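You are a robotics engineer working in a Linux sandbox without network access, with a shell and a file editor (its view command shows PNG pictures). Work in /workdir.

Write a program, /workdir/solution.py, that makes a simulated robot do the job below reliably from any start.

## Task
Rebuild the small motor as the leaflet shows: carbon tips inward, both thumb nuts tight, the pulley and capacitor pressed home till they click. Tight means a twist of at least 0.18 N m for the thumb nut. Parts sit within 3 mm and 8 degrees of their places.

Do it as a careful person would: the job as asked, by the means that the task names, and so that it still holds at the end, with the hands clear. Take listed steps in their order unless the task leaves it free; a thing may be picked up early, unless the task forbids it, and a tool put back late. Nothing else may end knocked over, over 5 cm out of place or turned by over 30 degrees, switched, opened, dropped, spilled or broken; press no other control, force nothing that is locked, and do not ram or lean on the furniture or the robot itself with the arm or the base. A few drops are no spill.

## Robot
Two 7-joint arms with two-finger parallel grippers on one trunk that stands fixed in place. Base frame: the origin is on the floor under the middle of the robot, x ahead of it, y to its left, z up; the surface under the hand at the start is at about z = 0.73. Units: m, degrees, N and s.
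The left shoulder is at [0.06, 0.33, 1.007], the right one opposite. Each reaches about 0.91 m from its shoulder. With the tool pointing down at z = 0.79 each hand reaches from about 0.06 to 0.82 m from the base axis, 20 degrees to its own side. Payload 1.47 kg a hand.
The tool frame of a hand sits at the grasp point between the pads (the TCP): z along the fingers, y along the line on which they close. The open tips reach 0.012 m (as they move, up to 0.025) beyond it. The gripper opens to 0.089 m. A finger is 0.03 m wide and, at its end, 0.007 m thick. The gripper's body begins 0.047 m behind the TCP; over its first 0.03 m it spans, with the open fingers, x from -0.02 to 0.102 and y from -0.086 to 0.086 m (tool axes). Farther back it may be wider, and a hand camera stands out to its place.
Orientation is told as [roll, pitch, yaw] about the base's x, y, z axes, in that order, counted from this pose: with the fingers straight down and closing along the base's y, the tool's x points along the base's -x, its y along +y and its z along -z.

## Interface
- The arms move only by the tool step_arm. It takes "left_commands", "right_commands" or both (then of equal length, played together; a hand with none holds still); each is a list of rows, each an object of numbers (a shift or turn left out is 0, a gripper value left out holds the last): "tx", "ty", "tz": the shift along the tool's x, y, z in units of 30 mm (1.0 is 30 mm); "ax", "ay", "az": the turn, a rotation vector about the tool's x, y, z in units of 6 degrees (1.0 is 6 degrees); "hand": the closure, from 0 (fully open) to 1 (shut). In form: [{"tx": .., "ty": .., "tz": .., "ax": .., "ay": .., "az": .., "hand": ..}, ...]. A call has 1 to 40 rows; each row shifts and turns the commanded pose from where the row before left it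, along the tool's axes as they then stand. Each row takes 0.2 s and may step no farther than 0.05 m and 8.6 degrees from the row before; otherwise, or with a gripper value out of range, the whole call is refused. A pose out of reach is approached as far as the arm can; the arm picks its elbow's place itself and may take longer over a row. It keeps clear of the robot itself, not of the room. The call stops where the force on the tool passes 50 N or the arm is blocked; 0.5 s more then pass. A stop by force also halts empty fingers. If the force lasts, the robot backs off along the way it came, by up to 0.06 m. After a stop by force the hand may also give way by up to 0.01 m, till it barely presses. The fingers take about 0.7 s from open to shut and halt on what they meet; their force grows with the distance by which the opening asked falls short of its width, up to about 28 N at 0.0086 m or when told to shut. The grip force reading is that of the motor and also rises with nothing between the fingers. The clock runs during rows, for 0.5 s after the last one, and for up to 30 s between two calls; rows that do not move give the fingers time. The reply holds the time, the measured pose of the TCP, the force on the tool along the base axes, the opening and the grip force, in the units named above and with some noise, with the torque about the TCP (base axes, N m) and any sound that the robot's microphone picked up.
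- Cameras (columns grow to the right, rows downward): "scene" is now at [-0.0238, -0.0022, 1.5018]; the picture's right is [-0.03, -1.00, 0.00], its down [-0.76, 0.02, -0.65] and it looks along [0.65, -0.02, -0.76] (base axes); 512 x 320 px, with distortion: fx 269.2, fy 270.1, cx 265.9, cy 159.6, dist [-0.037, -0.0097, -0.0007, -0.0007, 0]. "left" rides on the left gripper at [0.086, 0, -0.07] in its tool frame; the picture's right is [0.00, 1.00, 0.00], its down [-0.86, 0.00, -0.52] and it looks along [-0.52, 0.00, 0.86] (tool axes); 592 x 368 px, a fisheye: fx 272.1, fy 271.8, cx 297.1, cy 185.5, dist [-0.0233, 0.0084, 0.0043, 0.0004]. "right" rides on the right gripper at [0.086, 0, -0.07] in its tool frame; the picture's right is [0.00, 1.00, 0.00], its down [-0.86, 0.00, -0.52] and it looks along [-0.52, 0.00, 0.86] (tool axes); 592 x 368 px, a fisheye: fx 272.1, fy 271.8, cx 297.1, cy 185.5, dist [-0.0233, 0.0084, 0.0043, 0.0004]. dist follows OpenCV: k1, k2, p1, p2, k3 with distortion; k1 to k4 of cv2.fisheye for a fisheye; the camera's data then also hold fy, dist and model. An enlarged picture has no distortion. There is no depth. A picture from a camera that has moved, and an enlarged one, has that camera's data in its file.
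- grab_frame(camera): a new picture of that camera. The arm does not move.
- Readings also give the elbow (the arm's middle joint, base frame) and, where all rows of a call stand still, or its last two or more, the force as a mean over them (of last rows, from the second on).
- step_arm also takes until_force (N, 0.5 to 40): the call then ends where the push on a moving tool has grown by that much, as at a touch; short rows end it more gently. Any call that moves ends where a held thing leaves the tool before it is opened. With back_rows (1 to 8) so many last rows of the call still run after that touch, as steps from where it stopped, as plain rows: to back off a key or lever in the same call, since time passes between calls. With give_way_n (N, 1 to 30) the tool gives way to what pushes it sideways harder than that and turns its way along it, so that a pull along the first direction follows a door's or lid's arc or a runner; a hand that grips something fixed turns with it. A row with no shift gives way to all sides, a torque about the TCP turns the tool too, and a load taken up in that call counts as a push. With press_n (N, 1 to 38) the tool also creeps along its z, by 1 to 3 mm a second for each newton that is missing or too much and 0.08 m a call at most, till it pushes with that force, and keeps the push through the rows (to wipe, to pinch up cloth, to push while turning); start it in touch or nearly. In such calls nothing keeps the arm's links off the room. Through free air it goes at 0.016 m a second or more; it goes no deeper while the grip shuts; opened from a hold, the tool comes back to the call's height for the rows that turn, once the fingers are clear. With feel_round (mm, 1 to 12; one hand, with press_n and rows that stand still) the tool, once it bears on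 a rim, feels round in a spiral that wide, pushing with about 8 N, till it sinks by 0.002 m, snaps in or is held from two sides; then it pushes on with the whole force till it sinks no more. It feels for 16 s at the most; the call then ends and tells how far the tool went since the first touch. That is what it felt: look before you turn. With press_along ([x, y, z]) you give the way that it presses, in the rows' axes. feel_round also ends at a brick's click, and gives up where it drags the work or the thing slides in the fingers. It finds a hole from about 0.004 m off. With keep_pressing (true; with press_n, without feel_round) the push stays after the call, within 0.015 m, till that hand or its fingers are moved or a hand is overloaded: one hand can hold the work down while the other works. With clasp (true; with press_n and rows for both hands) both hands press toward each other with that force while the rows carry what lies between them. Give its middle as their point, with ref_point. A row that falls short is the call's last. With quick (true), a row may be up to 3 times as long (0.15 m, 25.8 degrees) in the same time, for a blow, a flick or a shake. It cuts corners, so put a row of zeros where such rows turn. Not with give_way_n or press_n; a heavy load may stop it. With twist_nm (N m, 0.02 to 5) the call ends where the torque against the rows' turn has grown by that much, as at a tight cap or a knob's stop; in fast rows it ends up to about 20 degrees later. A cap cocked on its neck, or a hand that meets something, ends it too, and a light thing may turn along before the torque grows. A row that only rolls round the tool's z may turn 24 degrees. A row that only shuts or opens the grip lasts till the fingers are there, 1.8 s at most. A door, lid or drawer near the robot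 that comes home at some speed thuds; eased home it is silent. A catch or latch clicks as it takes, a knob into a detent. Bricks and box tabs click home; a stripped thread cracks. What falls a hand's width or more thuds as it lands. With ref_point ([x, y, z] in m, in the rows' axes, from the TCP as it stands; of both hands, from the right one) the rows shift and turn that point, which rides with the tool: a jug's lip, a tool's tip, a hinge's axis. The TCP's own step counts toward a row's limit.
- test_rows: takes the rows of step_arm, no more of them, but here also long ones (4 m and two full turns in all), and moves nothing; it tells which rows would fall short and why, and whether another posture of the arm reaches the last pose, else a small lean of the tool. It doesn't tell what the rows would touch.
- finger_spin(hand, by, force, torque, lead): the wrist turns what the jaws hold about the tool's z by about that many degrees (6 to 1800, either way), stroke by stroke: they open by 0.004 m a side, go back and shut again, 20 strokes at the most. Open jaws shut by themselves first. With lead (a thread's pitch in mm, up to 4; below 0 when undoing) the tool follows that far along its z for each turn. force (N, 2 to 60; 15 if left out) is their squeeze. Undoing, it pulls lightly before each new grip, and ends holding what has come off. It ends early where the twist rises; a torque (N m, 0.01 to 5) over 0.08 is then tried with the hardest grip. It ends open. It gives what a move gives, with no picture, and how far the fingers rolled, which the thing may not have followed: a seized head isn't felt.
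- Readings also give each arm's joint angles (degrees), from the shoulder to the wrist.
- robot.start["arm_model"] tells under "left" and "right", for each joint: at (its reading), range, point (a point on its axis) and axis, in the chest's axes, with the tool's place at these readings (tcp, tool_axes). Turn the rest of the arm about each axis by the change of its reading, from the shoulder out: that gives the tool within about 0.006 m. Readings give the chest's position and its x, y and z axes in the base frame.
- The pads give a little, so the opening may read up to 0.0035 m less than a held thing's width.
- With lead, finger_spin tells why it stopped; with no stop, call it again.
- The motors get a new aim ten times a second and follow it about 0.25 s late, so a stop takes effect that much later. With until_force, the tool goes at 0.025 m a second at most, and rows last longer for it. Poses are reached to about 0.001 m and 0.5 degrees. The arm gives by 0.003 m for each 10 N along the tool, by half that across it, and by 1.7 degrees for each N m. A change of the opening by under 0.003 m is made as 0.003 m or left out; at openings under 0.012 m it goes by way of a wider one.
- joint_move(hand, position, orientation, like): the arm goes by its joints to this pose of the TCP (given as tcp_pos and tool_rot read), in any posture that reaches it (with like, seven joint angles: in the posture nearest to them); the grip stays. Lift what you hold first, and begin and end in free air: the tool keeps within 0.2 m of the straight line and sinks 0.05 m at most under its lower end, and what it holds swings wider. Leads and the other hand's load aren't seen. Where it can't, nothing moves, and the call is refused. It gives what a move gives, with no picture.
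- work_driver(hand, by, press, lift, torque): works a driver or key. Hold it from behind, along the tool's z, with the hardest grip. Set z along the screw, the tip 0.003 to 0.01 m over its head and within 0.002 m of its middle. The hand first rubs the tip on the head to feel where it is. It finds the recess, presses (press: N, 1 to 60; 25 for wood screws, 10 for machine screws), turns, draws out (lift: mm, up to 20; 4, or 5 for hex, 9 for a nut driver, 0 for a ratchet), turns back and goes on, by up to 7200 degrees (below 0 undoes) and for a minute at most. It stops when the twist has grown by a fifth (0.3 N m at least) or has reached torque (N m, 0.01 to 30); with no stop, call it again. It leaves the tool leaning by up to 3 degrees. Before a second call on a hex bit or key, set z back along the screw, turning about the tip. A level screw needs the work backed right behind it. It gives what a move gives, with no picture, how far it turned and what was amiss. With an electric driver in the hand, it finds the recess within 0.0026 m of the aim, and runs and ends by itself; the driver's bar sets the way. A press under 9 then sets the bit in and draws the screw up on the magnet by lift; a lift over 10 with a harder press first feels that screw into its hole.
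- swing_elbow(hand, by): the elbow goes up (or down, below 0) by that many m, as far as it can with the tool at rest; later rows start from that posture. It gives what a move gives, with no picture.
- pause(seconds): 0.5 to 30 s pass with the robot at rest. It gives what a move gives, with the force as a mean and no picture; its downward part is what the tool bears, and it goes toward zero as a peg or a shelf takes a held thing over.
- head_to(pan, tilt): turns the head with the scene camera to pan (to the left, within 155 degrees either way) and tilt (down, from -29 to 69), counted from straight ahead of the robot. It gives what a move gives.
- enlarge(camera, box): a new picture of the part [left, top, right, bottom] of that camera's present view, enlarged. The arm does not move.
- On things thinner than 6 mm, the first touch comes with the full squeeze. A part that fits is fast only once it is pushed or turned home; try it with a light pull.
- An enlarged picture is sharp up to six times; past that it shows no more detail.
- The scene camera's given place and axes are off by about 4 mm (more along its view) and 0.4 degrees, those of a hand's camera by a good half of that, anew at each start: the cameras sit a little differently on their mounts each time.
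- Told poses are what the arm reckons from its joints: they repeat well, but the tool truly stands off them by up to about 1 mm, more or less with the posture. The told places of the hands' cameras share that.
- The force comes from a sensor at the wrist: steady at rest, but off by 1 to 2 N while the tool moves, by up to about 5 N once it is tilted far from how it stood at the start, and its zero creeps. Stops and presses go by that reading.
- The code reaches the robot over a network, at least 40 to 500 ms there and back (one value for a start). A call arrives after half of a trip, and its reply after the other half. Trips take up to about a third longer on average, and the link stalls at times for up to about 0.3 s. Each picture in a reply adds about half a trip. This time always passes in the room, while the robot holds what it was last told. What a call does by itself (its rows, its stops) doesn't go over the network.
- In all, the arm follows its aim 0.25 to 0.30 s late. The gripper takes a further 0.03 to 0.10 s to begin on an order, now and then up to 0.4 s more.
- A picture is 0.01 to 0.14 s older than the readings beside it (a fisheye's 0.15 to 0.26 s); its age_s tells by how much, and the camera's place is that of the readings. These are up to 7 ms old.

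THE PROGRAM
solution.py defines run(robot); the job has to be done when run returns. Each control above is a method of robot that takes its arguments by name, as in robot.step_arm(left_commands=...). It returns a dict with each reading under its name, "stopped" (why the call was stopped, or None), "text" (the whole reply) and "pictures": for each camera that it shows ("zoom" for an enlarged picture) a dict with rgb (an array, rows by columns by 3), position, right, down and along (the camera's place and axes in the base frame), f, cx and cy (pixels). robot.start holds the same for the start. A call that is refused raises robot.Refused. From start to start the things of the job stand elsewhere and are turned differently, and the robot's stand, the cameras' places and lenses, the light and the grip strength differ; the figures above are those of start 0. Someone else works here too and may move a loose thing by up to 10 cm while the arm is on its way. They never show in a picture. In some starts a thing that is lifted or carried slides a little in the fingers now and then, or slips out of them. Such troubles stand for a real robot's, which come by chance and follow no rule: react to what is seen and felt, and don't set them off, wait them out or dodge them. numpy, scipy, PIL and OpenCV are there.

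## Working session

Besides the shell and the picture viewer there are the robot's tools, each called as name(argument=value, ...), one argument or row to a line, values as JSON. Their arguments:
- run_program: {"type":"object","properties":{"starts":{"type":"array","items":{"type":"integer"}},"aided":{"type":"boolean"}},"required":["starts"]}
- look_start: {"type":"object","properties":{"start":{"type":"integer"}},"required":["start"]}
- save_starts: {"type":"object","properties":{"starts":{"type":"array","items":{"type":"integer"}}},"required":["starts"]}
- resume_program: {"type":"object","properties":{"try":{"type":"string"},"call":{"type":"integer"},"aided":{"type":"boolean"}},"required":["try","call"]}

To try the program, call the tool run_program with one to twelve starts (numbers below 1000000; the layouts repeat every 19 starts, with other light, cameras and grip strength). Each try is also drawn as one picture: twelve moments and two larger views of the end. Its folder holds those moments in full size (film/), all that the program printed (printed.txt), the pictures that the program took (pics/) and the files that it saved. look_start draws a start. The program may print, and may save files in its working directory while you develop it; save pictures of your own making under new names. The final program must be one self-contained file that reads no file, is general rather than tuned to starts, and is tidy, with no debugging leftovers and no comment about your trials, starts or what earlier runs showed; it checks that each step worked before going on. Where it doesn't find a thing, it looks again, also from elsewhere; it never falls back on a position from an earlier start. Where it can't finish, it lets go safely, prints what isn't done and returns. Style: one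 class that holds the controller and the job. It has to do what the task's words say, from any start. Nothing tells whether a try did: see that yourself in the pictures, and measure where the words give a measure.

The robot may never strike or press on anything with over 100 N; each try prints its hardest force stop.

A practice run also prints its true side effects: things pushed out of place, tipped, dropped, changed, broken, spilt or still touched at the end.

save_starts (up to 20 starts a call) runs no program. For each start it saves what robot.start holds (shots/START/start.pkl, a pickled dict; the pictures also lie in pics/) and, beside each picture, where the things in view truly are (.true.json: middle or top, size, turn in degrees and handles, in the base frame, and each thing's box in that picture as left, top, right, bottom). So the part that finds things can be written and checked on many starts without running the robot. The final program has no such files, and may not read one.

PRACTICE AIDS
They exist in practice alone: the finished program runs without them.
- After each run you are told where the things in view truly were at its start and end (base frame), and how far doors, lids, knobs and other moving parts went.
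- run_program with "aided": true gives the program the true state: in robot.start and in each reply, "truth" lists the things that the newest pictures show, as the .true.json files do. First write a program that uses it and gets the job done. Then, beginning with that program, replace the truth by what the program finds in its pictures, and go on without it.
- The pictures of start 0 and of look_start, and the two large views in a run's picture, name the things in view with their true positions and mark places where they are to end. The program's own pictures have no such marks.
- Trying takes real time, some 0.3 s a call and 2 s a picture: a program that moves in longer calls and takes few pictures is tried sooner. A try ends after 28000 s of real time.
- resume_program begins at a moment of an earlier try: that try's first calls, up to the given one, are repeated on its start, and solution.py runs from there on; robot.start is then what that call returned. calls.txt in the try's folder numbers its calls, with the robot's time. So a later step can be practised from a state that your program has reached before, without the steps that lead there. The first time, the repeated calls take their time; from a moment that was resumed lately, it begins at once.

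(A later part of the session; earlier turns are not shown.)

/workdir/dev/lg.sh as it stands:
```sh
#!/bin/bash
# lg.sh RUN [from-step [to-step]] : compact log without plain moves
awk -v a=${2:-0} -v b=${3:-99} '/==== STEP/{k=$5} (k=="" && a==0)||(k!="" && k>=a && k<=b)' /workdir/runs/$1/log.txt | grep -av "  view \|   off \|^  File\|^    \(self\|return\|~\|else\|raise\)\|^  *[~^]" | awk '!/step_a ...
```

resume_program(
  try="018_start0",
  call=335,
  aided=true,
)

```text
start 0: the program ran to its end; ended at 1292 s after 116 calls; force stops 0; side effects: none; picture: runs/019_start0/film.png
truly, at the start (base frame, m): ball bearing middle [0.518, 0.108, 0.734], turned -177.0 degrees; ball bearing middle [0.519, -0.193, 0.745], turned -19.0 degrees; brush plate middle [0.54, 0.32, 0.751], turned -90.0 degrees; brush holder middle [0.453, 0.243, 0.747], turned -115.0 degrees; brush holder middle [0.617, 0.294, 0.747], turned -164.0 degrees; spacer sleeve middle [0.653, 0.414, 0.736], turned 0.0 degrees; spacer sleeve middle [0.469, 0.279, 0.754], turned 172.0 degrees; spacer sleeve middle [0.475, -0.157, 0.754], turned -131.0 degrees; spacer sleeve middle [0.561, -0.147, 0.754], turned -105.0 degrees; small stator middle [0.721, 0.29, 0.762], turned -169.0 degrees; wound rotor middle [0.739, -0.289, 0.8], turned -25.0 degrees; cooling fan middle [0.664, -0.344, 0.748], turned -91.0 degrees; bearing bracket middle [0.563, -0.304, 0.753], turned 91.0 degrees; washer middle [0.529, -0.241, 0.748], turned -91.0 degrees; washer middle [0.528, -0.291, 0.748], turned -91.0 degrees; thumb nut middle [0.469, -0.231, 0.747], turned 105.0 degrees
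truly, at the end (base frame, m): ball bearing middle [0.605, 0.0, 0.748], turned 109.0 degrees; ball bearing middle [0.605, 0.0, 0.861], turned -42.0 degrees; brush plate middle [0.605, 0.0, 0.764], turned 90.0 degrees; brush holder middle [0.632, 0.0, 0.773], turned -90.0 degrees; brush holder middle [0.578, 0.0, 0.773], turned 90.0 degrees; spacer sleeve middle [0.605, -0.041, 0.834], turned -173.0 degrees; spacer sleeve middle [0.604, 0.04, 0.834], turned -161.0 degrees; spacer sleeve middle [0.604, 0.039, 0.78], turned -89.0 degrees; small stator middle [0.605, 0.0, 0.807], turned 90.0 degrees; wound rotor middle [0.604, 0.0, 0.815], turned 5.0 degrees; cooling fan middle [0.604, 0.0, 0.839], turned -31.0 degrees; bearing bracket middle [0.605, 0.0, 0.855], turned -90.0 degrees; washer middle [0.605, 0.04, 0.858], turned 65.0 degrees; washer middle [0.605, -0.04, 0.858], turned -65.0 degrees; thumb nut middle [0.605, -0.04, 0.867], turned 146.0 degrees; thumb nut middle [0.605, 0.04, 0.867], turned -46.0 degrees
[339] the bearing has been moved
built 19 t 1291.4 calls 451 cpu 36
```

```bash
cd /workdir; W=420 dev/lg.sh 019_start0
```

```text
[335 0] ==== STEP 14 bearing call 335
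[337 756] note bearing sc1.15 [518.5 -191.6 746.9] z[-0.02 0.07 -1. ] ERR[0.5 1.4 1.9] tilt 175.5/6
[339 760] !!!! SETBACK the bearing has been moved
[346 765] PARTS 5s capacitor 1.07 [726 175 751] up-0.0; nut 1.06 [480 -291 747] up1.0; nut 1.02 [466 -231 747] up1.0; pulley 0.97 [455 -435 744] up-0.0; bearing 0.86 [584 -232 744] up1.0;
[346 765] ==== STEP 14 bearing call 346
[348 777] note bearing sc1.04 [582.9 -229.7 746.5] z[-0. 0. -1.] ERR[-2.1 2.3 3.5] tilt 180.0/0
[350 782] note bearing sc1.19 [583.9 -231.3 743.7] z[0. 0. -1.] ERR[-1.1 0.7 0.7] tilt 180.0/0
[350 782] plan bearing 3.4 right w 30 [0. 0. 27.] yaw-167 lean0 roll-0 c0.0 l0.0 | yaw-135 lean-0 roll0 c1.9 l6.2 
[352 787] step_a r 9 {'until_force': 6} [584.3 -231.4 767.1] F [0. -0.4 0.1]  w39.2 j22,10
[355 791] fit register base sup0.79 sc1.00 [604.6 0. 743.3] z[0.003 0.001 1. ] yaw-90.1 d [-0.1 -0. -0.9] [-0. 0.1 0.1]
[356 791] held sup0.94 sc1.11
[356 791] sight bearing [0.7 -0.7 0.2] [-0.2 -0.6 0. ] ERR[-0.3 0.5 0. ] tilt 179.1/0
[359 799] step_a r 15 {'until_force': 6} [604.9 -0.5 887.8] F [-0.2 -0.4 -0.1]  w29.6 j33,-2
[359 799] SHORT 6.17 gate 32.0 lift 6.2 probe 0 0
[362 801] fit register base sup0.80 sc1.05 [604.4 0.1 743.5] z[0.001 0.001 1. ] yaw-90.0 d [-0.2 0.1 0.2] [0. -0.1 0.2]
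[362 801] fit put bearing sup0.88 sc1.12 [604.2 0.7 865.7] z[-0.019 -0.005 -1. ] yaw-150.0 d [-0.2 0.5 3.2] [-0.3 1. -0. ]
[362 801] ==== STEP 15 nut call 362
[364 809] note nut sc0.99 [480.9 -292.5 749.7] z[0. 0. 1.] ERR[12.9 -61.5 2.7] tilt 0.0/0
[366 815] note nut sc1.10 [480.8 -290.1 747.1] z[-0. -0. 1.] ERR[12.8 -59.1 0.1] tilt 0.0/0
[366 815] plan nut 1.0 right w 25.6 [0. 0. 26.] yaw-179 lean0 roll-0 c0.0 l0.0 | yaw-90 lean-0 roll-0 c1.0 l0.0 
[368 820] step_a r 10 {'until_force': 6} [480.8 -289.7 764.7] F [-0.1 -0.7 -0.4]  w34.4 j29,16
[371 827] fit register base sup0.78 sc1.07 [603.8 0. 744. ] z[0.001 0.001 1. ] yaw-90.1 d [-0.6 -0.1 0.5] [0. 0. -0.1]
[372 827] held sup0.88 sc1.10
[372 827] sight nut [0.7 -0.9 -0.2] [-0.2 1.4 0. ] ERR[136.7 246.4 155.8] tilt 1.6/0
[377 837] step_a r 12 {'until_force': 6} [604.9 40.2 890.5] F [0.2 -0.6 0.2]  w25.6 j40,-41 stopped in row 8 (right hand): FORCE
[377 837] SHORT 6.0 gate 9.6 lift 0.0 probe 0 0
[379 899] finger r 0 {'by': 1800, 'force': 15, 'torque': 0.3, 'lead': 1.0} [605.2 39.8 886.9] F [-0.1 -0.2 0.1]  w38.8 j-13,149 fingers rolled: 1110.0 strokes: 7
[381 960] finger r 0 {'by': 1800, 'force': 15, 'torque': 0.3, 'lead': 1.0} [605.5 40.2 887.6] F [-0.6 1.5 0.1]  w37.2 j-36,175 fingers rolled: 790.0 strokes: 7
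[383 996] finger r 0 {'by': 1800, 'force': 15, 'torque': 0.3, 'lead': 1.0} [605.8 40.3 889.5] F [0.2 -0.4 -0.2]  w38.0 j-5,43 fingers rolled: 251.0 strokes: 4 stopped: the twist at the wrist rose to the torque asked for
[386 998] fit register base sup0.68 sc0.90 [604.4 0.2 743.4] z[-0. 0.001 1. ] yaw-89.9 d [0.6 0.2 -0.5] [0. -0.1 0.2]
[386 998] fit put nut sup0.83 sc1.16 [604.6 39.9 858.2] z[-0.019 0.034 0.999] yaw90.0 d [0.3 -0.5 -0.2] [-1.9 -1.1 -0. ]
[386 998] ==== STEP 16 nut call 386
[388 1004] note nut sc1.15 [466.1 -228.2 750.3] z[0. -0. 1.] ERR[-1.9 2.8 3.3] tilt 0.0/0
[390 1010] note nut sc1.08 [466.9 -230.4 747.1] z[-0. -0. 1.] ERR[-1.1 0.6 0.1] tilt 0.0/0
[390 1010] plan nut 0.4 right w 25.6 [0. 0. 26.] yaw-172 lean0 roll-0 c0.0 l0.0 | yaw-90 lean-0 roll0 c0.4 l0.0 
[392 1015] step_a r 10 {'until_force': 6} [466.9 -230.1 765.3] F [0.2 -0.3 -0.2]  w34.0 j-29,-6
[395 1021] fit register base sup0.73 sc1.02 [603.7 0.2 743.2] z[0.001 0.001 1. ] yaw-90.2 d [-0.6 -0. -0.3] [0. 0.1 -0.3]
[396 1021] held sup0.86 sc1.10
[396 1021] sight nut [1.3 -1.1 -0.1] [-0.3 1.7 0. ] ERR[-0.8 1. 0.5] tilt 2.0/1
[401 1030] step_a r 12 {'until_force': 6} [605.2 -40. 891.2] F [-0.1 0. 0.5]  w25.6 j-20,-68 stopped in row 11 (right hand): FORCE
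[401 1030] SHORT 6.52 gate 9.6 lift 0.0 probe 0 0
[403 1093] finger r 0 {'by': 1800, 'force': 15, 'torque': 0.3, 'lead': 1.0} [606. -39. 890.9] F [-0.1 -0.8 -0.3]  w38.0 j-28,170 fingers rolled: 1140.0 strokes: 7
[405 1155] finger r 0 {'by': 1800, 'force': 15, 'torque': 0.3, 'lead': 1.0} [605.7 -39.7 890.9] F [-0.3 -0.5 0. ]  w38.0 j-21,162 fingers rolled: 890.0 strokes: 6
[407 1181] finger r 0 {'by': 1800, 'force': 15, 'torque': 0.3, 'lead': 1.0} [605.6 -40. 890.6] F [0. -0.2 -0.1]  w38.0 j-14,129 fingers rolled: 153.0 strokes: 3 stopped: the twist at the wrist rose to the torque asked for
[410 1184] fit register base sup0.78 sc1.18 [604.1 0.3 743.2] z[0.001 -0. 1. ] yaw-90.1 d [0.4 0.1 -0. ] [0. 0. 0.1]
[410 1184] fit put nut sup0.84 sc1.15 [603.8 -40.1 858.7] z[0.019 0.01 1. ] yaw89.8 d [-0.3 -0.4 0.6] [-0.6 1. -0.1]
[410 1184] ==== STEP 17 capacitor call 410
[412 1193] joint_ r 0 {'position': [0.33, -0.58, 1.01], 'orientation': [0.0, 0.0, 137.20259816176582], 'like': [-43, -21, 0, 131, 0, 70, 0]} [330.3 -580.3 1010. ] F [-0.2 -1. 0.1]  w30.0 j-1,0
[414 1198] note capacitor sc1.22 [724.4 174.6 755. ] z[0.32 0.95 -0.04] 
[417 1210] note capacitor sc1.17 [727.8 175.2 751.6] z[0.3 0.95 0. ] 
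[417 1210] plan capacitor 4.1 left w 24 [19. 0. 35.] yaw-107 lean-15 roll0 c1.8 l0.0 | yaw-165 lean75 roll-0 c2.0 l0.0 
[419 1215] step_a l 9 {'until_force': 6} [731.8 188.5 769.9] F [0.2 -0.2 1. ]  w33.2 j15,79
[422 1222] fit register base sup0.83 sc1.21 [605.7 -0.2 743.4] z[0. 0. 1.] yaw-90.1 d [1.6 -0.6 0.2] [-0. -0. 0.1]
[423 1222] held sup0.98 sc1.13
[423 1222] sight capacitor [0.8 0.2 0.6] [0. -0.3 0. ] 
[428 1231] step_a l 10 {'until_force': 6} [544.6 -61.1 787.2] F [-3.2 -0.8 -0.4]  w24.4 j7,148 stopped in row 4 (left hand): FORCE
[428 1231] SHORT 9.56 gate 6.0 lift 0.0 probe 0 0
[429 1234] step_a l 10 {'press_n': 30, 'press_along': [np.float64(-0.9677091704819714), np.float64(0.004399216890444049), np.float64(0.252030966858928)]} [545.5 -61.6 777.8] F [-16.6 9. 29.1]  w24.4 j6,150 heard: snap
[432 1238] fit register base sup0.84 sc1.12 [605.5 -0.5 743.5] z[0. 0. 1.] yaw-90.1 d [-0.1 -0.3 0.1] [0. 0. -0.1]
[432 1238] fit put capacitor sup0.53 sc0.95 [564.8 -55.8 743.3] z[-0.044 -0.02 0.999] yaw27.8 d [1.4 0.7 -0.2] [1.2 -2.5 0. ]
[432 1238] ==== STEP 18 pulley call 432
[434 1248] joint_ l 0 {'position': [0.33, 0.58, 1.01], 'orientation': [0.0, 0.0, -137.2025981617658], 'like': [-43, -21, 0, 131, 0, 70, 0]} [330.1 580.1 1009.7] F [0. -0.4 0.5]  w28.4 j-1,0
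[436 1253] note pulley sc0.96 [458.1 -431.7 746.5] z[0.04 -1. 0.06] 
[438 1263] note pulley sc1.19 [455.9 -432.9 744.9] z[0.03 -1. 0.07] 
[438 1263] plan pulley 2.1 right w 30 [16. 0. 22.] yaw-268 lean-26 roll0 c0.7 l0.0 | yaw-105 lean60 roll-0 c1.4 l0.0 
[440 1268] step_a r 9 {'until_force': 6} [456. -443.9 761.2] F [0.2 0.2 -0.7]  w39.2 j-6,36
[443 1278] fit register base sup0.90 sc0.99 [604.4 -0.2 743.6] z[0. 0. 1.] yaw-90.0 d [-1.2 0.3 0.1] [-0. -0. 0.2]
[444 1278] held sup1.00 sc1.14
[444 1278] sight pulley [0.7 -0.5 0.8] [-0.1 -2.8 -0.2] 
[447 1285] step_a r 12 {'until_force': 6} [600.5 -16.9 894.1] F [0.3 0.4 0. ]  w28.0 j17,-131 stopped in row 12 (right hand): FORCE
[447 1285] SHORT 3.42 gate 16.0 lift 0.0 probe 0 0
[448 1288] step_a r 10 {'press_n': 30, 'press_along': [np.float64(-0.8886172326549487), np.float64(0.0016009857164524521), np.float64(0.45864676023427475)]} [601.5 -16. 888.9] F [-8.5 -4.6 29.4]  w28.0 j18,-134 heard: snap
[451 1291] fit register base sup0.89 sc0.87 [603.8 -0. 744. ] z[-0. -0. 1.] yaw-90.1 d [-0.6 0.2 0.4] [0. -0. -0.1]
[451 1291] fit put pulley sup0.95 sc1.12 [604. 0.6 869. ] z[0.007 0.029 1. ] yaw50.8 d [0.2 0.6 -1. ] [-1.7 0.4 0.1]
```

```bash
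cd /workdir && wc -l dev/*.py && ls runs
```

```text
    77 dev/a_geom.py
   166 dev/b_shapes.py
   215 dev/c_vision.py
   155 dev/d_parts.py
    31 dev/dims.py
    67 dev/dims2.py
    33 dev/ds.py
    24 dev/dv.py
   285 dev/e_find.py
   252 dev/f_plan.py
   520 dev/g_job.py
    58 dev/lib0.py
    10 dev/mk.py
    54 dev/models_p.py
    12 dev/mont.py
    30 dev/off.py
    21 dev/rect.py
    18 dev/show.py
    13 dev/tr.py
    15 dev/tru.py
    10 dev/tt.py
   106 dev/z_dev.py
  2172 total
002_start1
003_start0
004_start0
004_start1
004_start10
004_start11
004_start2
004_start3
004_start4
004_start5
004_start6
004_start7
004_start8
004_start9
005_start0
006_start0
007_start0
008_start0
009_start0
009_start12
009_start13
009_start14
009_start15
009_start16
009_start17
009_start18
009_start7
010_start0
011_start0
012_start0
013_start0
014_start19
014_start20
014_start21
014_start22
014_start26
014_start28
014_start30
014_start37
015_start0
016_start0
017_start0
018_start0
019_start0
```

```bash
cd /workdir && cat dev/g_job.py | head -520
```

```text
# ---------------------------------------------------------------- the job

SAFE = TABLE + 172          # the hand and its load travel above this height
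ELBOW_UP = [-43, -21, 0, 131, 0, 70, 0]
SHAFT_TOP = 142.0
PROBES = ((0, 0), (0, 0), (1.1, 0), (-1.1, 0), (0, 0.9), (0, -0.9), (2.1, 0), (-2.1, 0))   # where to try a part that balks


def step(kind, at, gates, drop=0.0, yaw=0):
    """A part's place on the base, the heights at which it meets something on its way down, and how far it may fall."""
    return SimpleNamespace(kind=kind, local=pose(at, turn(Z, yaw)), gates=gates, drop=drop)


LEAFLET = [
    step("bearing", (0, 0, 0), (4,), 3.2),
    step("plate", (0, 0, 16), (STUD_TOP,), 3),
    step("holder", (0, 30.3, 21), (25,), yaw=180),
    step("holder", (0, -30.3, 21), (25,)),
    *(step("sleeve", (*stud, 21), (STUD_TOP,), 6) for stud in STUDS),
    step("stator", (0, 0, 40), (STUD_TOP - 11,), 3),
    step("rotor", (0, 0, 1), (25, 16, 9)),
    *(step("sleeve", (*stud, 75), (STUD_TOP,), 6) for stud in STUDS),
    step("fan", (0, 0, 90), (SHAFT_TOP,), 3),
    step("bracket", (0, 0, 105), (STUD_TOP,), 3),
    *(step("washer", (*stud, 113), (STUD_TOP,), 6) for stud in STUDS),
    step("bearing", (0, 0, 110), (SHAFT_TOP, 118), 7),
    *(step("nut", (*stud, 115), (STUD_TOP,)) for stud in STUDS),
    step("capacitor", (*CLIP, 0), (6,)),
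    step("pulley", (0, 0, 126), (SHAFT_TOP,)),
]
KINDS = [place.kind for place in LEAFLET]


def thing(kind, T, score=1.0):
    return SimpleNamespace(kind=kind, shape=SHAPES[kind], T=T, score=score, information=belief(8, 15))


def middle_of(item):
    return carry(item.T, item.shape.middle)


def solids_of(things):
    return np.concatenate([np.zeros((0, 18, 4))] + [planes_at(item.T, item.shape.planes) for item in things])


class MotorBuilder:
    """Finds the parts with the cameras and puts the motor together; a RuntimeError stands for a setback."""

    def __init__(self, robot):
        self.robot = robot
        self.lenses = {name: {key: value for key, value in picture.items() if key != "rgb"}
                       for name, picture in robot.start["pictures"].items()}
        chest = 1000 * np.array(robot.start["chest position"])
        self.arms = {name: SimpleNamespace(name=name, side=side, shoulder=chest + (60, 330 * side, 0), mount=np.eye(4),
                                           opening=WIDEST, load=None, parked=False)
                     for name, side in (("left", 1), ("right", -1))}
        self.read(robot.start)
        for arm in self.arms.values():
            arm.aim = arm.tool
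        self.head_mount = np.eye(4)
        self.fixtures, self.loose, self.built = {}, [], []

    @property
    def base(self):
        return self.fixtures["base"]

    def things(self, but=None):
        return [item for item in (*self.fixtures.values(), *self.loose, *self.built) if item is not but]

    # ------------------------------------------------------------ moving

    def read(self, reply):
        for name, arm in self.arms.items():
            if name + "_tcp_pos" in reply:
                R = Rotation.from_euler("xyz", reply[name + "_tool_rot"], degrees=True).as_matrix() @ FINGERS_DOWN
                arm.tool = pose(1000 * np.array(reply[name + "_tcp_pos"]), R)
                arm.force, arm.torque = np.array(reply[name + "_force"]), np.array(reply[name + "_torque"])
                arm.width, arm.joints = 1000 * reply[name + "_grip_width"], reply[name + "_joint angles"]

    def call(self, control, **arguments):
        reply = getattr(self.robot, control)(**arguments)
        self.read(reply)
        return reply

    def drive(self, arm, poses, **options):
        """Take the tool through the poses, one a row; gives the last reply."""
        arm.parked = False
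        for first in range(0, len(poses), 40):
            some = poses[first:first + 40]
            reply = self.call("step_arm", **{arm.name + "_commands": rows_through([arm.aim] + some, arm.opening)}, **options)
            if reply["stopped"] or "out of reach" in reply["text"]:
                arm.aim = arm.tool
                break
            arm.aim = some[-1]
        return reply

    def glide(self, arm, goal, stride=40, still=0):
        """Go straight to the goal, through free air."""
        self.follow(arm, between(arm.aim, goal, stride), still)

    def follow(self, arm, poses, still):
        """Pass through the poses in free air; after still rows, learn from where the tool comes to rest."""
        if self.drive(arm, poses + poses[-1:] * still)["stopped"] or arm.aim is arm.tool:
            raise RuntimeError(f"the {arm.name} hand does not get where it should")
        if still:
            arm.aim = nudged(arm.aim, 0.6 * difference(arm.tool, arm.aim))

    def settle_at(self, arm, goal, tolerance=0.4):
        """Go to the goal, and correct for where the tool truly comes to rest."""
        for _ in range(3):
            self.glide(arm, goal, 15, still=1)
            if norm(difference(arm.tool, goal)[:3] * (1, 1, 0.5)) < tolerance:
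                break

    def grip(self, arm, opening):
        arm.opening = float(np.clip(opening, 0, WIDEST))
        self.drive(arm, [arm.aim])

    def raised(self, arm, tools):
        """These poses, each as much higher as the hand, its load and the wrist need to travel safely."""
        skyline = height_map(self.things(), (600, 0), 800, SAFE, (15, 60), 5.0)
        points = gripper_points(round(arm.opening))
        if arm.load:
            points = np.vstack([points, carry(arm.load.grip, arm.load.shape.skin)])
        x, y, z = posture(arm.shoulder, tools)[0].T
        rises = np.maximum(sunk(skyline, tools, points), height_at(skyline, x, y, 1) + 50 - z)
        return [shifted(tool, max(rise, 0) * Z) for tool, rise in zip(tools, rises)]

    def travel(self, arm, goal, still=2):
        """Go to the goal, once the other hand is out of the way and this arm is not twisted."""
        for other in self.arms.values():
            if not other.parked and (other is not arm or (abs(arm.joints[2]) > 55 and not arm.load)):
                self.park(other)
        self.cross(arm, goal, still)

    def cross(self, arm, goal, still):
        """Go straight up, across above everything, and straight down to the goal."""
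        start = arm.aim
        if norm(difference(goal, start)[:2]) < 3 and norm(difference(goal, start)[3:]) < 0.05:
            return self.glide(arm, goal, still=still)
        first, last = (posture(arm.shoulder, tool)[2] for tool in (start, goal))
        first += 360 * round((arm.side * arm.joints[6] - first) / 360)
        count = int(max(norm(goal[:3, 3] - start[:3, 3]) / 40, (abs(last - first) + angle_between(start[:3, 2], goal[:3, 2])) / 7)) + 1
        blends = [(1 - s) * start + s * goal for s in np.linspace(0, 1, count + 1)]
        way = [tool_at(arm.shoulder, T[:3, 3], unit(T[:3, 2]), roll) for T, roll in zip(blends, np.linspace(first, last, count + 1))]
        way = self.raised(arm, np.array(way))
        heights = np.array([T[2, 3] for T in way])
        arch = np.minimum(np.maximum.accumulate(heights), np.maximum.accumulate(heights[::-1])[::-1])
        way = [shifted(T, rise * Z) for T, rise in zip(way, arch - heights)]
        poses = [start]
        for corner in (*way, goal):
            for T in between(poses[-1], corner, 45, 8.3):
                poses += between(poses[-1], within_reach(arm.shoulder, T), 48, 8.4)
        self.follow(arm, poses[1:], still)

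    def park(self, arm):
        """Bring the hand to its own side, out of the other's way and out of the head's view, with the elbow up."""
        goal = tool_at(arm.shoulder, np.array([330.0, 580 * arm.side, 1010]), -Z, 0)
        self.cross(arm, goal, still=0)
        if abs(arm.joints[2]) > 20 or abs(arm.joints[4]) > 40:
            angles = Rotation.from_matrix(goal[:3, :3] @ FINGERS_DOWN).as_euler("xyz", degrees=True)
            self.call("joint_move", hand=arm.name, position=(goal[:3, 3] / 1000).tolist(), orientation=angles.tolist(), like=ELBOW_UP)
            arm.aim = goal
        arm.parked = True

    # ------------------------------------------------------------ looking

    def zoom(self, camera, box, mount):
        return read_view(self.call("enlarge", camera=camera, box=[int(side) for side in box])["pictures"]["zoom"], mount)

    def look(self, arm, points):
        """A sharp view of these points from the hand's camera."""
        pixels = np.array([raw_pixel(self.lenses[arm.name], arm.tool @ CAMERA, point) for point in points])
        pixels = np.clip(pixels, 0, (592, 368))
        size = min(max(np.ptp(pixels, axis=0).max() + 16, 100), 368)
        corner = np.clip((pixels.min(0) + pixels.max(0) - size) / 2, 0, (592 - size, 368 - size))
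        view = self.zoom(arm.name, [*corner, *(corner + size)], arm.mount)
        view.fingers = finger_planes(arm.tool, arm.width)
        return view

    def close_up(self, arm, item, margin):
        points = carry(item.T, thinned(item.shape.skin, 80))
        return self.look(arm, points + margin * unit(points - middle_of(item)))

    def seeing(self, view, item, *more):
        """The view, aware of what stands between the camera and this thing."""
        near = [other for other in (*self.things(item), *more) if other is not item and "board" not in other.kind
                and norm(middle_of(other) - middle_of(item)) < other.shape.radius + item.shape.radius + 100]
        return SimpleNamespace(**{**vars(view), "blockers": np.concatenate([view.fingers, solids_of(near)])})

    def viewpoint(self, arm, point, yaw, lean, aside=0.0):
        """A safe pose from which the camera faces the point, or looks past it; the yaw counts from the arm's direction."""
        R = tool_frame(np.degrees(np.arctan2(*(point - arm.shoulder)[1::-1])) + 180 + yaw, lean)
        camera = pose(R=R) @ CAMERA
        tool = pose(point - camera[:3, 3] + aside * R[:, 1], R)
        rise = self.raised(arm, tool[None])[0][2, 3] - tool[2, 3]
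        tool = shifted(tool, camera[:3, 2] * min(rise, 290) / camera[2, 2])
        return self.raised(arm, within_reach(arm.shoulder, tool)[None])[0]

    def slanting_viewpoint(self, arm, part, yaw):
        """A pose near this yaw from which the part shows well, and on the slant."""
        middle, points = middle_of(part), carry(part.T, thinned(part.shape.skin, 60))
        others = solids_of([item for item in self.things(part) if not same_place(part.shape, part.T, item.shape, item.T, Z)])

        def drawbacks(choice):
            tool = self.viewpoint(arm, middle, choice[0], 31, choice[1])
            eye = carry(tool, CAMERA[:3, 3])
            crossing = max(0, -arm.side * tool[1, 3] - 150) / 50
            return (6 * hidden(points, eye, others, 1.0).mean() + abs(angle_between(eye - middle, Z) - 36) / 12 + crossing
                    + abs(choice[0] - yaw) / 120 + min(strain(arm.shoulder, shifted(tool, (arm.shoulder - middle) / 500)), 20) / 2)

        yaws = np.clip(yaw + np.array([0, -50, 50]), -110, 110)
        turned, aside = min(itertools.product(yaws, (-210, 210)), key=drawbacks)
        return self.viewpoint(arm, middle, turned, 31, aside)

    def find_fixtures(self):
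        """Find the boards, the base and the leaflet from the head, turning it further if they don't show."""
        for pan, tilt in ((0, 52), (0, 42), (20, 52), (-20, 52), (0, 62)):
            self.call("head_to", pan=pan, tilt=tilt)
            view = self.zoom("scene", (0, 0, 512, 320), self.head_mount)
            found = find_fixtures(view, TABLE)
            if found and min(score for score, _ in found.values()) > 0.5:
                self.fixtures = {name: thing(name, T) for name, (_, T) in found.items()}
                self.table, self.head = table_outline(view, TABLE), view
                return
        raise RuntimeError("the motor's base and the boards are not to be seen")

    def calibrate_hand(self, arm):
        """Learn how the hand's camera truly sits, and where the base is, from several views of the base."""
        base, sightings = self.base, []
        for yaw, lean in ((0, 31), (90, 20), (45, -5), (-45, 45), (-90, 10)):
            self.travel(arm, self.viewpoint(arm, carry(base.T, 40 * Z), yaw * arm.side, lean))
            view = self.look(arm, carry(base.T, base.shape.skin[::20] * (1.15 if sightings else 1.5)))
            view.blockers = view.fingers
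            starts = match_templates(base.shape, view, middle_of(base), TABLE, 12 if sightings else 45,
                                     [turn(Z, a) @ base.T[:3, :3] for a in range(-6, 7, 2)], 1)
            fit = sharp_fit(base.shape, starts[0], view, belief(8, 1.5, 3), reaches=(5, 3, 2, 1.2, 0.7))
            if fit.support > 0.4:
                sightings.append(("base", view, fit))
                base.T = pose((*fit.T[:2, 3], base.T[2, 3]), aligning(fit.T[:3, 2], Z) @ fit.T[:3, :3])
        if len(sightings) < 3:
            raise RuntimeError(f"the {arm.name} camera does not make out the base")
        arm.mount, poses = calibrate(sightings, {"base": (base.T, belief((10, 10, 0.7), 0.15, 3))})
        base.T = poses["base"]

    def survey(self):
        """Sharp views from the head that cover the table, with both hands out of the way."""
        for arm in self.arms.values():
            if not arm.parked:
                self.park(arm)
        corners = carry(self.base.T, list(itertools.product((-600, 600), (-235, 280), (0, 60))))
        pixels = np.array([raw_pixel(self.lenses["scene"], self.head.T, corner) for corner in corners])
        low, high = np.maximum(pixels.min(0), 0), np.minimum(pixels.max(0), (512, 320))
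        size = np.array([176, 110])
        counts = np.ceil((high - low - 30) / (size - 30)).astype(int)
        corners = itertools.product(*(np.linspace(a, max(a, b), n) for a, b, n in zip(low, high - size, counts)))
        return [self.zoom("scene", (*corner, *(corner + size)), self.head_mount) for corner in corners]

    def calibrate_head(self, views):
        """Learn how the head's camera truly sits from the base, whose place the hands have measured, and the boards."""
        found, sightings = find_fixtures(self.head, TABLE), []
        for name, view in itertools.product(("base", "left board", "right board"), views):
            T = found[name][1]
            if in_frame(view, project(view, T[:3, 3])[0], 50):
                sightings.append((name, view, sharp_fit(SHAPES[name], T, view, belief(15, 1.5, 3), reaches=(6, 4, 2.5, 1.5))))
        priors = {name: (self.fixtures[name].T, belief((30, 30, 0.3), 0.05, 5)) for name in ("left board", "right board")}
        self.head_mount, poses = calibrate([s for s in sightings if s[2].support > 0.3], {**priors, "base": (self.base.T, belief(0.4, 0.1))})
        for view in (*views, self.head):
            view.T = view.told @ self.head_mount
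        self.table = table_outline(self.head, TABLE)
        self.fixtures["leaflet"].T = find_fixtures(self.head, TABLE)["leaflet"][1]
        for name in priors:
            self.fixtures[name].T = poses[name]

    def level_at(self, points):
        """The height of the table or the board under the points."""
        boards = [self.fixtures[name].T for name in ("left board", "right board")]
        over = [(np.abs(carry(inverse(T), points)[..., :2]) < (129, 139)).all(-1) for T in boards]
        return np.select(over, [T[2, 3] for T in boards], TABLE)[()]

    def find_parts(self, views, kinds):
        """Enter the parts of these kinds that are not yet built in, as the head's views show them."""
        eye, screens = views[0].T[:3, 3], solids_of([self.fixtures["leaflet"], *self.built])
        allowed = lambda point: (within(self.table, point) > 10 and not hidden(np.array([point]), eye, screens, 3)[0])
        self.loose = [part for part in self.loose if part.kind not in kinds]
        found = [thing(kind, T, score) for kind in kinds for view in views
                 for score, T in find_kind(SHAPES[kind], view, self.level_at, allowed)]
        for part in sorted(found, key=lambda part: -part.score):
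            known = self.loose + self.built
            wanted = sum(other.kind == part.kind for other in known) < KINDS.count(part.kind)
            if wanted and part.score > 0.5 and not any(same_place(part.shape, part.T, other.shape, other.T, eye) for other in known):
                self.loose.append(part)

    def note(self, part, fit, view, afresh=False):
        """Take a fit into what is known of a loose part: afresh, that is only that it lies on or just above the ground."""
        shape, centre = part.shape, pose(part.shape.middle)
        if afresh:
            before, known = shifted(fit.T, (3 - self.headroom(shape, fit.T)) * Z), belief((50, 50, 4), 30)
        else:
            before, known = part.T, loosened(part.information, np.linalg.inv(belief(0.5, 0.4)))
        T, part.information = merged(fit.T @ centre, trusted(shape, fit, view, 0.03 if afresh else 0.012), before @ centre, known)
        T = T @ inverse(centre)
        level = levelled(shape, T)
        gap, sight = self.headroom(shape, level), unit(carry(T, shape.middle) - view.T[:3, 3])
        if gap < 0 or (gap < 1.5 and level is not T):
            level = shifted(level, sight * gap / max(-sight[2], 0.5))
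        part.T, part.score = level, fit.score

    def headroom(self, shape, T):
        """By how much the shape is clear of the table and the boards."""
        points = carry(T, shape.skin)
        return np.min(points[:, 2] - self.level_at(points))

    def inspect(self, arm, part, yaw):
        """Look at a loose part on the slant, to see how it lies."""
        middle = middle_of(part)
        self.travel(arm, self.slanting_viewpoint(arm, part, yaw))
        half = part.shape.radius + 45
        view = self.look(arm, middle + at_height(circle_points(half, n=8), 0))
        fit = locate(part.shape, self.seeing(view, part), middle, self.level_at(middle), 16)
        if not fit or fit.score < 0.75:
            raise RuntimeError(f"the {part.kind} is not where it was")
        self.note(part, fit, view, afresh=True)

    # ------------------------------------------------------------ planning

    def rate(self, part, T, holds, slacks=(4.5, 2.5, 10), drop=0.0, rise=40.0):
        shoulders = {name: arm.shoulder for name, arm in self.arms.items()}
        return rate_grasps(part.kind, T, holds, self.things(part), shoulders, slacks, drop, rise)

    def rate_place(self, part, place, holds):
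        target = self.base.T @ place.local
        leaves = self.rate(part, target, holds, (2.2,), place.drop, self.motor_top() + 12 - target[2, 3])
        for leave in itertools.chain(*leaves.values()):
            leave.final = True
            if part.kind == "nut" and not (leave.hold.centred and leave.hold.T[2, 2] < -0.99):
                leave.cost = np.inf
        return leaves

    def plan(self, part, place, near=None):
        """The cost, taking and leaving that best bring the part on towards its place."""
        holds = grasps(part.kind)
        takes, leaves = self.rate(part, part.T, holds), self.rate_place(part, place, holds)
        if near is not None:
            for take in itertools.chain(*takes.values()):
                take.cost += 1.5 * (take.hand != near.hand or norm(difference(take.tool, near.tool)[3:]) > 0.15)
        pairs = pair_up(takes, leaves)
        if not pairs and near is not None:
            raise RuntimeError(f"no way shows to take the {part.kind}")
        return pairs[0] if pairs else (20.0, self.plain_take(part), None)

    def plain_take(self, part):
        """The nearer hand, straight above the part."""
        arm = min(self.arms.values(), key=lambda arm: norm(arm.shoulder - middle_of(part)))
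        return SimpleNamespace(hand=arm.name, tool=tool_at(arm.shoulder, middle_of(part), -Z, 0))

    # ------------------------------------------------------------ handling

    def pick(self, part, place):
        """Measure the part from two sides, take it and lift it; gives the arm and the planned leaving."""
        _, take, leave = self.plan(part, place)
        arm = self.arms[take.hand]
        self.inspect(arm, part, posture(arm.shoulder, take.tool)[2])
        for _ in range(3):
            _, take, leave = self.plan(part, place, take)
            arm = self.arms[take.hand]
            arm.opening = take.opening
            top = carry(part.T, part.shape.skin)[:, 2].max()
            hover = shifted(take.tool, max(35, top + 35 - take.tool[2, 3]) * Z)
            self.travel(arm, hover)
            view = self.seeing(self.close_up(arm, part, 12), part)
            fit = follow_up(part.shape, part.T, view, 12)
            if fit.score < 0.7:
                raise RuntimeError(f"the {part.kind} has been moved")
            self.note(part, fit, view)
            _, take, leave = self.plan(part, place, take)
            if take.hand == arm.name and norm(difference(take.tool, arm.aim)[3:]) < 0.15:
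                break
        arm.opening = take.opening
        self.settle_at(arm, shifted(take.tool, (arm.aim[2, 3] - take.tool[2, 3]) * Z), 1.0)
        near = shifted(take.tool, 3 * Z)
        if self.drive(arm, between(arm.aim, near, 5) + between(near, take.tool, 1.5), until_force=6)["stopped"]:
            short = arm.tool[2, 3] - take.tool[2, 3]
            self.glide(arm, shifted(arm.tool, (40 if short > 2.5 else 1) * Z))
            if short > 2.5:
                raise RuntimeError(f"the fingers met something on their way to the {part.kind}")
        self.grip(arm, take.hold.width - 10)
        part.grip, part.hold = inverse(take.tool) @ part.T, take.hold
        leave.part = leave.tool @ part.grip
        part.grip = part.taken = shifted(part.grip, (inverse(arm.tool) @ take.tool)[:3, 3] * (1, 0, 1))
        up = unit(arm.tool[2, :3] * (1, 0, 1))
        part.pinch = pose(carry(inverse(take.hold.T), take.hold.pivot), np.c_[np.cross(Y, up), Y, up])
        if not -4 < arm.width - take.hold.width < 2:
            self.grip(arm, take.opening)
            self.glide(arm, shifted(arm.aim, 40 * Z))
            raise RuntimeError(f"the fingers did not close on the {part.kind}")
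        self.loose = [other for other in self.loose if other is not part]
        arm.load = part
        return arm, leave

    def sight(self, arm):
        """Measure how the held part sits in the fingers."""
        part = arm.load
        if arm.width < part.hold.width - 5:
            raise RuntimeError(f"the {part.kind} has slipped out of the fingers")
        part.T, pinch, centre = arm.tool @ part.grip, arm.tool @ part.pinch, pose(part.shape.middle)
        view = self.seeing(self.close_up(arm, part, 8), part)
        fit = fit_held(part.shape, part.T, view, pinch)
        if fit.support < 0.35:
            raise RuntimeError(f"the {part.kind} does not show in the fingers")
        seen, taken = (fit.T @ centre, trusted(part.shape, fit, view, 0.012)), arm.tool @ part.taken @ centre
        known = belief_about(pinch, taken, (1.5, 0.5, 0.6), (0.7, 4, 0.7))
        if surprise(*seen, taken, known) > 3.5:
            known = belief_about(pinch, taken, (8, 0.5, 8), (1.5, 20, 1.5))
        part.T = merged(*seen, taken, known)[0] @ inverse(centre)
        part.grip = inverse(arm.tool) @ part.T

    def register(self, arm):
        """Measure the base, and with it the motor; gives the view."""
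        base = self.base
        view = self.look(arm, np.vstack([carry(item.T, thinned(item.shape.skin, 80)) for item in (base, *self.built)]))
        level = pose(base.T[:3, 3], aligning(base.T[:3, 2], Z) @ base.T[:3, :3])
        seen = self.seeing(view, base, *([arm.load] if arm.load else []))
        fit = sharp_fit(base.shape, base.T, seen, belief((2, 2, 0.7), 0.15, 1), level, reaches=(3.0, 2.0, 1.2, 0.7, 0.5))
        if fit.support < 0.3:
            raise RuntimeError("the base is not where it was")
        base.T = fit.T
        for item in self.built:
            item.T = base.T @ item.local
        return view

    def motor_top(self):
        return max(carry(item.T, item.shape.skin)[:, 2].max() for item in (self.base, *self.built))

    def lower(self, arm, seat, place, end):
        """Lower the held part by feel, till it is end mm above its seat; gives how far above the seat it stays."""
        heights = [arm.aim[2, 3] - seat[2, 3]]
        while heights[-1] > end:
            slow = any(-4 < heights[-1] - gate < 8 for gate in (*(gate - place.local[2, 3] for gate in place.gates), end))
            heights.append(max(heights[-1] - (1.5 if slow else 5), end))
        self.drive(arm, [shifted(seat, height * self.base.T[:3, 2]) for height in heights[1:]], until_force=6)
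        return arm.tool[2, 3] - seat[2, 3]

    def put(self, arm, leave, place):
        """Bring the held part over its place, line it up by sight, and lower it by feel."""
        part = arm.load
        local = inverse(self.base.T) @ leave.part
        above = shifted(leave.tool, (self.motor_top() + 10 - carry(leave.part, part.shape.skin)[:, 2].min()) * Z)
        self.travel(arm, shifted(above, -unit(above[:3, 0] * (1, 1, 0)) * 25))
        self.register(arm)
        gate = place.gates[0] - place.local[2, 3]
        for attempt, (ahead, aside) in enumerate(PROBES):
            self.sight(arm)
            seat = self.base.T @ local @ inverse(part.grip)
            across = unit(seat[:3, 1] * (1, 1, 0))
            seat = shifted(seat, ahead * np.cross(across, Z) + aside * across)
            if not attempt:
                self.glide(arm, shifted(seat, (arm.aim[2, 3] - seat[2, 3]) * Z))
            self.settle_at(arm, shifted(seat, (gate + 6) * self.base.T[:3, 2]))
            short = self.lower(arm, seat, place, leave.lift if leave.lift > 0.5 else -2)
            L("    SHORT", short, "gate", gate, "lift", leave.lift, "probe", ahead, aside)
            if short < max(leave.lift + 1.5, min(2.5, gate - 2)) or part.kind in ("nut", "capacitor", "pulley"):
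                break
            self.glide(arm, shifted(arm.aim, (gate + 6 - short) * Z), 5, still=1)
        if part.kind == "nut":
            self.screw_down(arm)
        elif part.kind in ("capacitor", "pulley"):
            self.press_home(arm)
        elif short > leave.lift + 3:
            raise RuntimeError(f"the {part.kind} does not go home")
        self.grip(arm, leave.opening)
        arm.load, part.local, part.T = None, local, self.base.T @ local
        self.built.append(part)
        self.glide(arm, within_reach(arm.shoulder, self.raised(arm, arm.aim[None])[0]), 25, still=2)
        view = self.register(arm)
        fit = sharp_fit(part.shape, part.T, self.seeing(view, part), belief((1.5, 1.5, 4), 3))

    def screw_down(self, arm):
        for _ in range(3):
            self.close_up(arm, thing("nut", arm.tool @ arm.load.grip), 30)
            reply = self.call("finger_spin", hand=arm.name, by=1800, force=15, torque=0.3, lead=1.0)
            arm.aim = arm.tool

    def press_home(self, arm):
        self.drive(arm, [arm.aim] * 10, press_n=30, press_along=list(-arm.aim[2, :3]))
        arm.aim = arm.tool

    def prepare(self):
        for arm in self.arms.values():
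            self.park(arm)
        self.find_fixtures()
        for arm in self.arms.values():
            self.calibrate_hand(arm)
        views = self.survey()
        self.calibrate_head(views)
        self.find_parts(views, set(KINDS))

    def fit(self, place):
        parts = [part for part in self.loose if part.kind == place.kind]
        if not parts:
            raise RuntimeError(f"no {place.kind} is to be seen")
        part = min(parts, key=lambda part: self.plan(part, place)[0] - 3 * part.score)
        arm, leave = self.pick(part, place)
        self.put(arm, leave, place)

    def run(self):
        self.prepare()
        setbacks = 0
        while len(self.built) < len(LEAFLET) and setbacks < 3:
            try:
                self.fit(LEAFLET[len(self.built)])
            except RuntimeError:
                setbacks += 1
                if any(arm.load for arm in self.arms.values()):
                    raise
                self.find_parts(self.survey(), set(KINDS[len(self.built):]))


def run(robot):
    MotorBuilder(robot).run()
```

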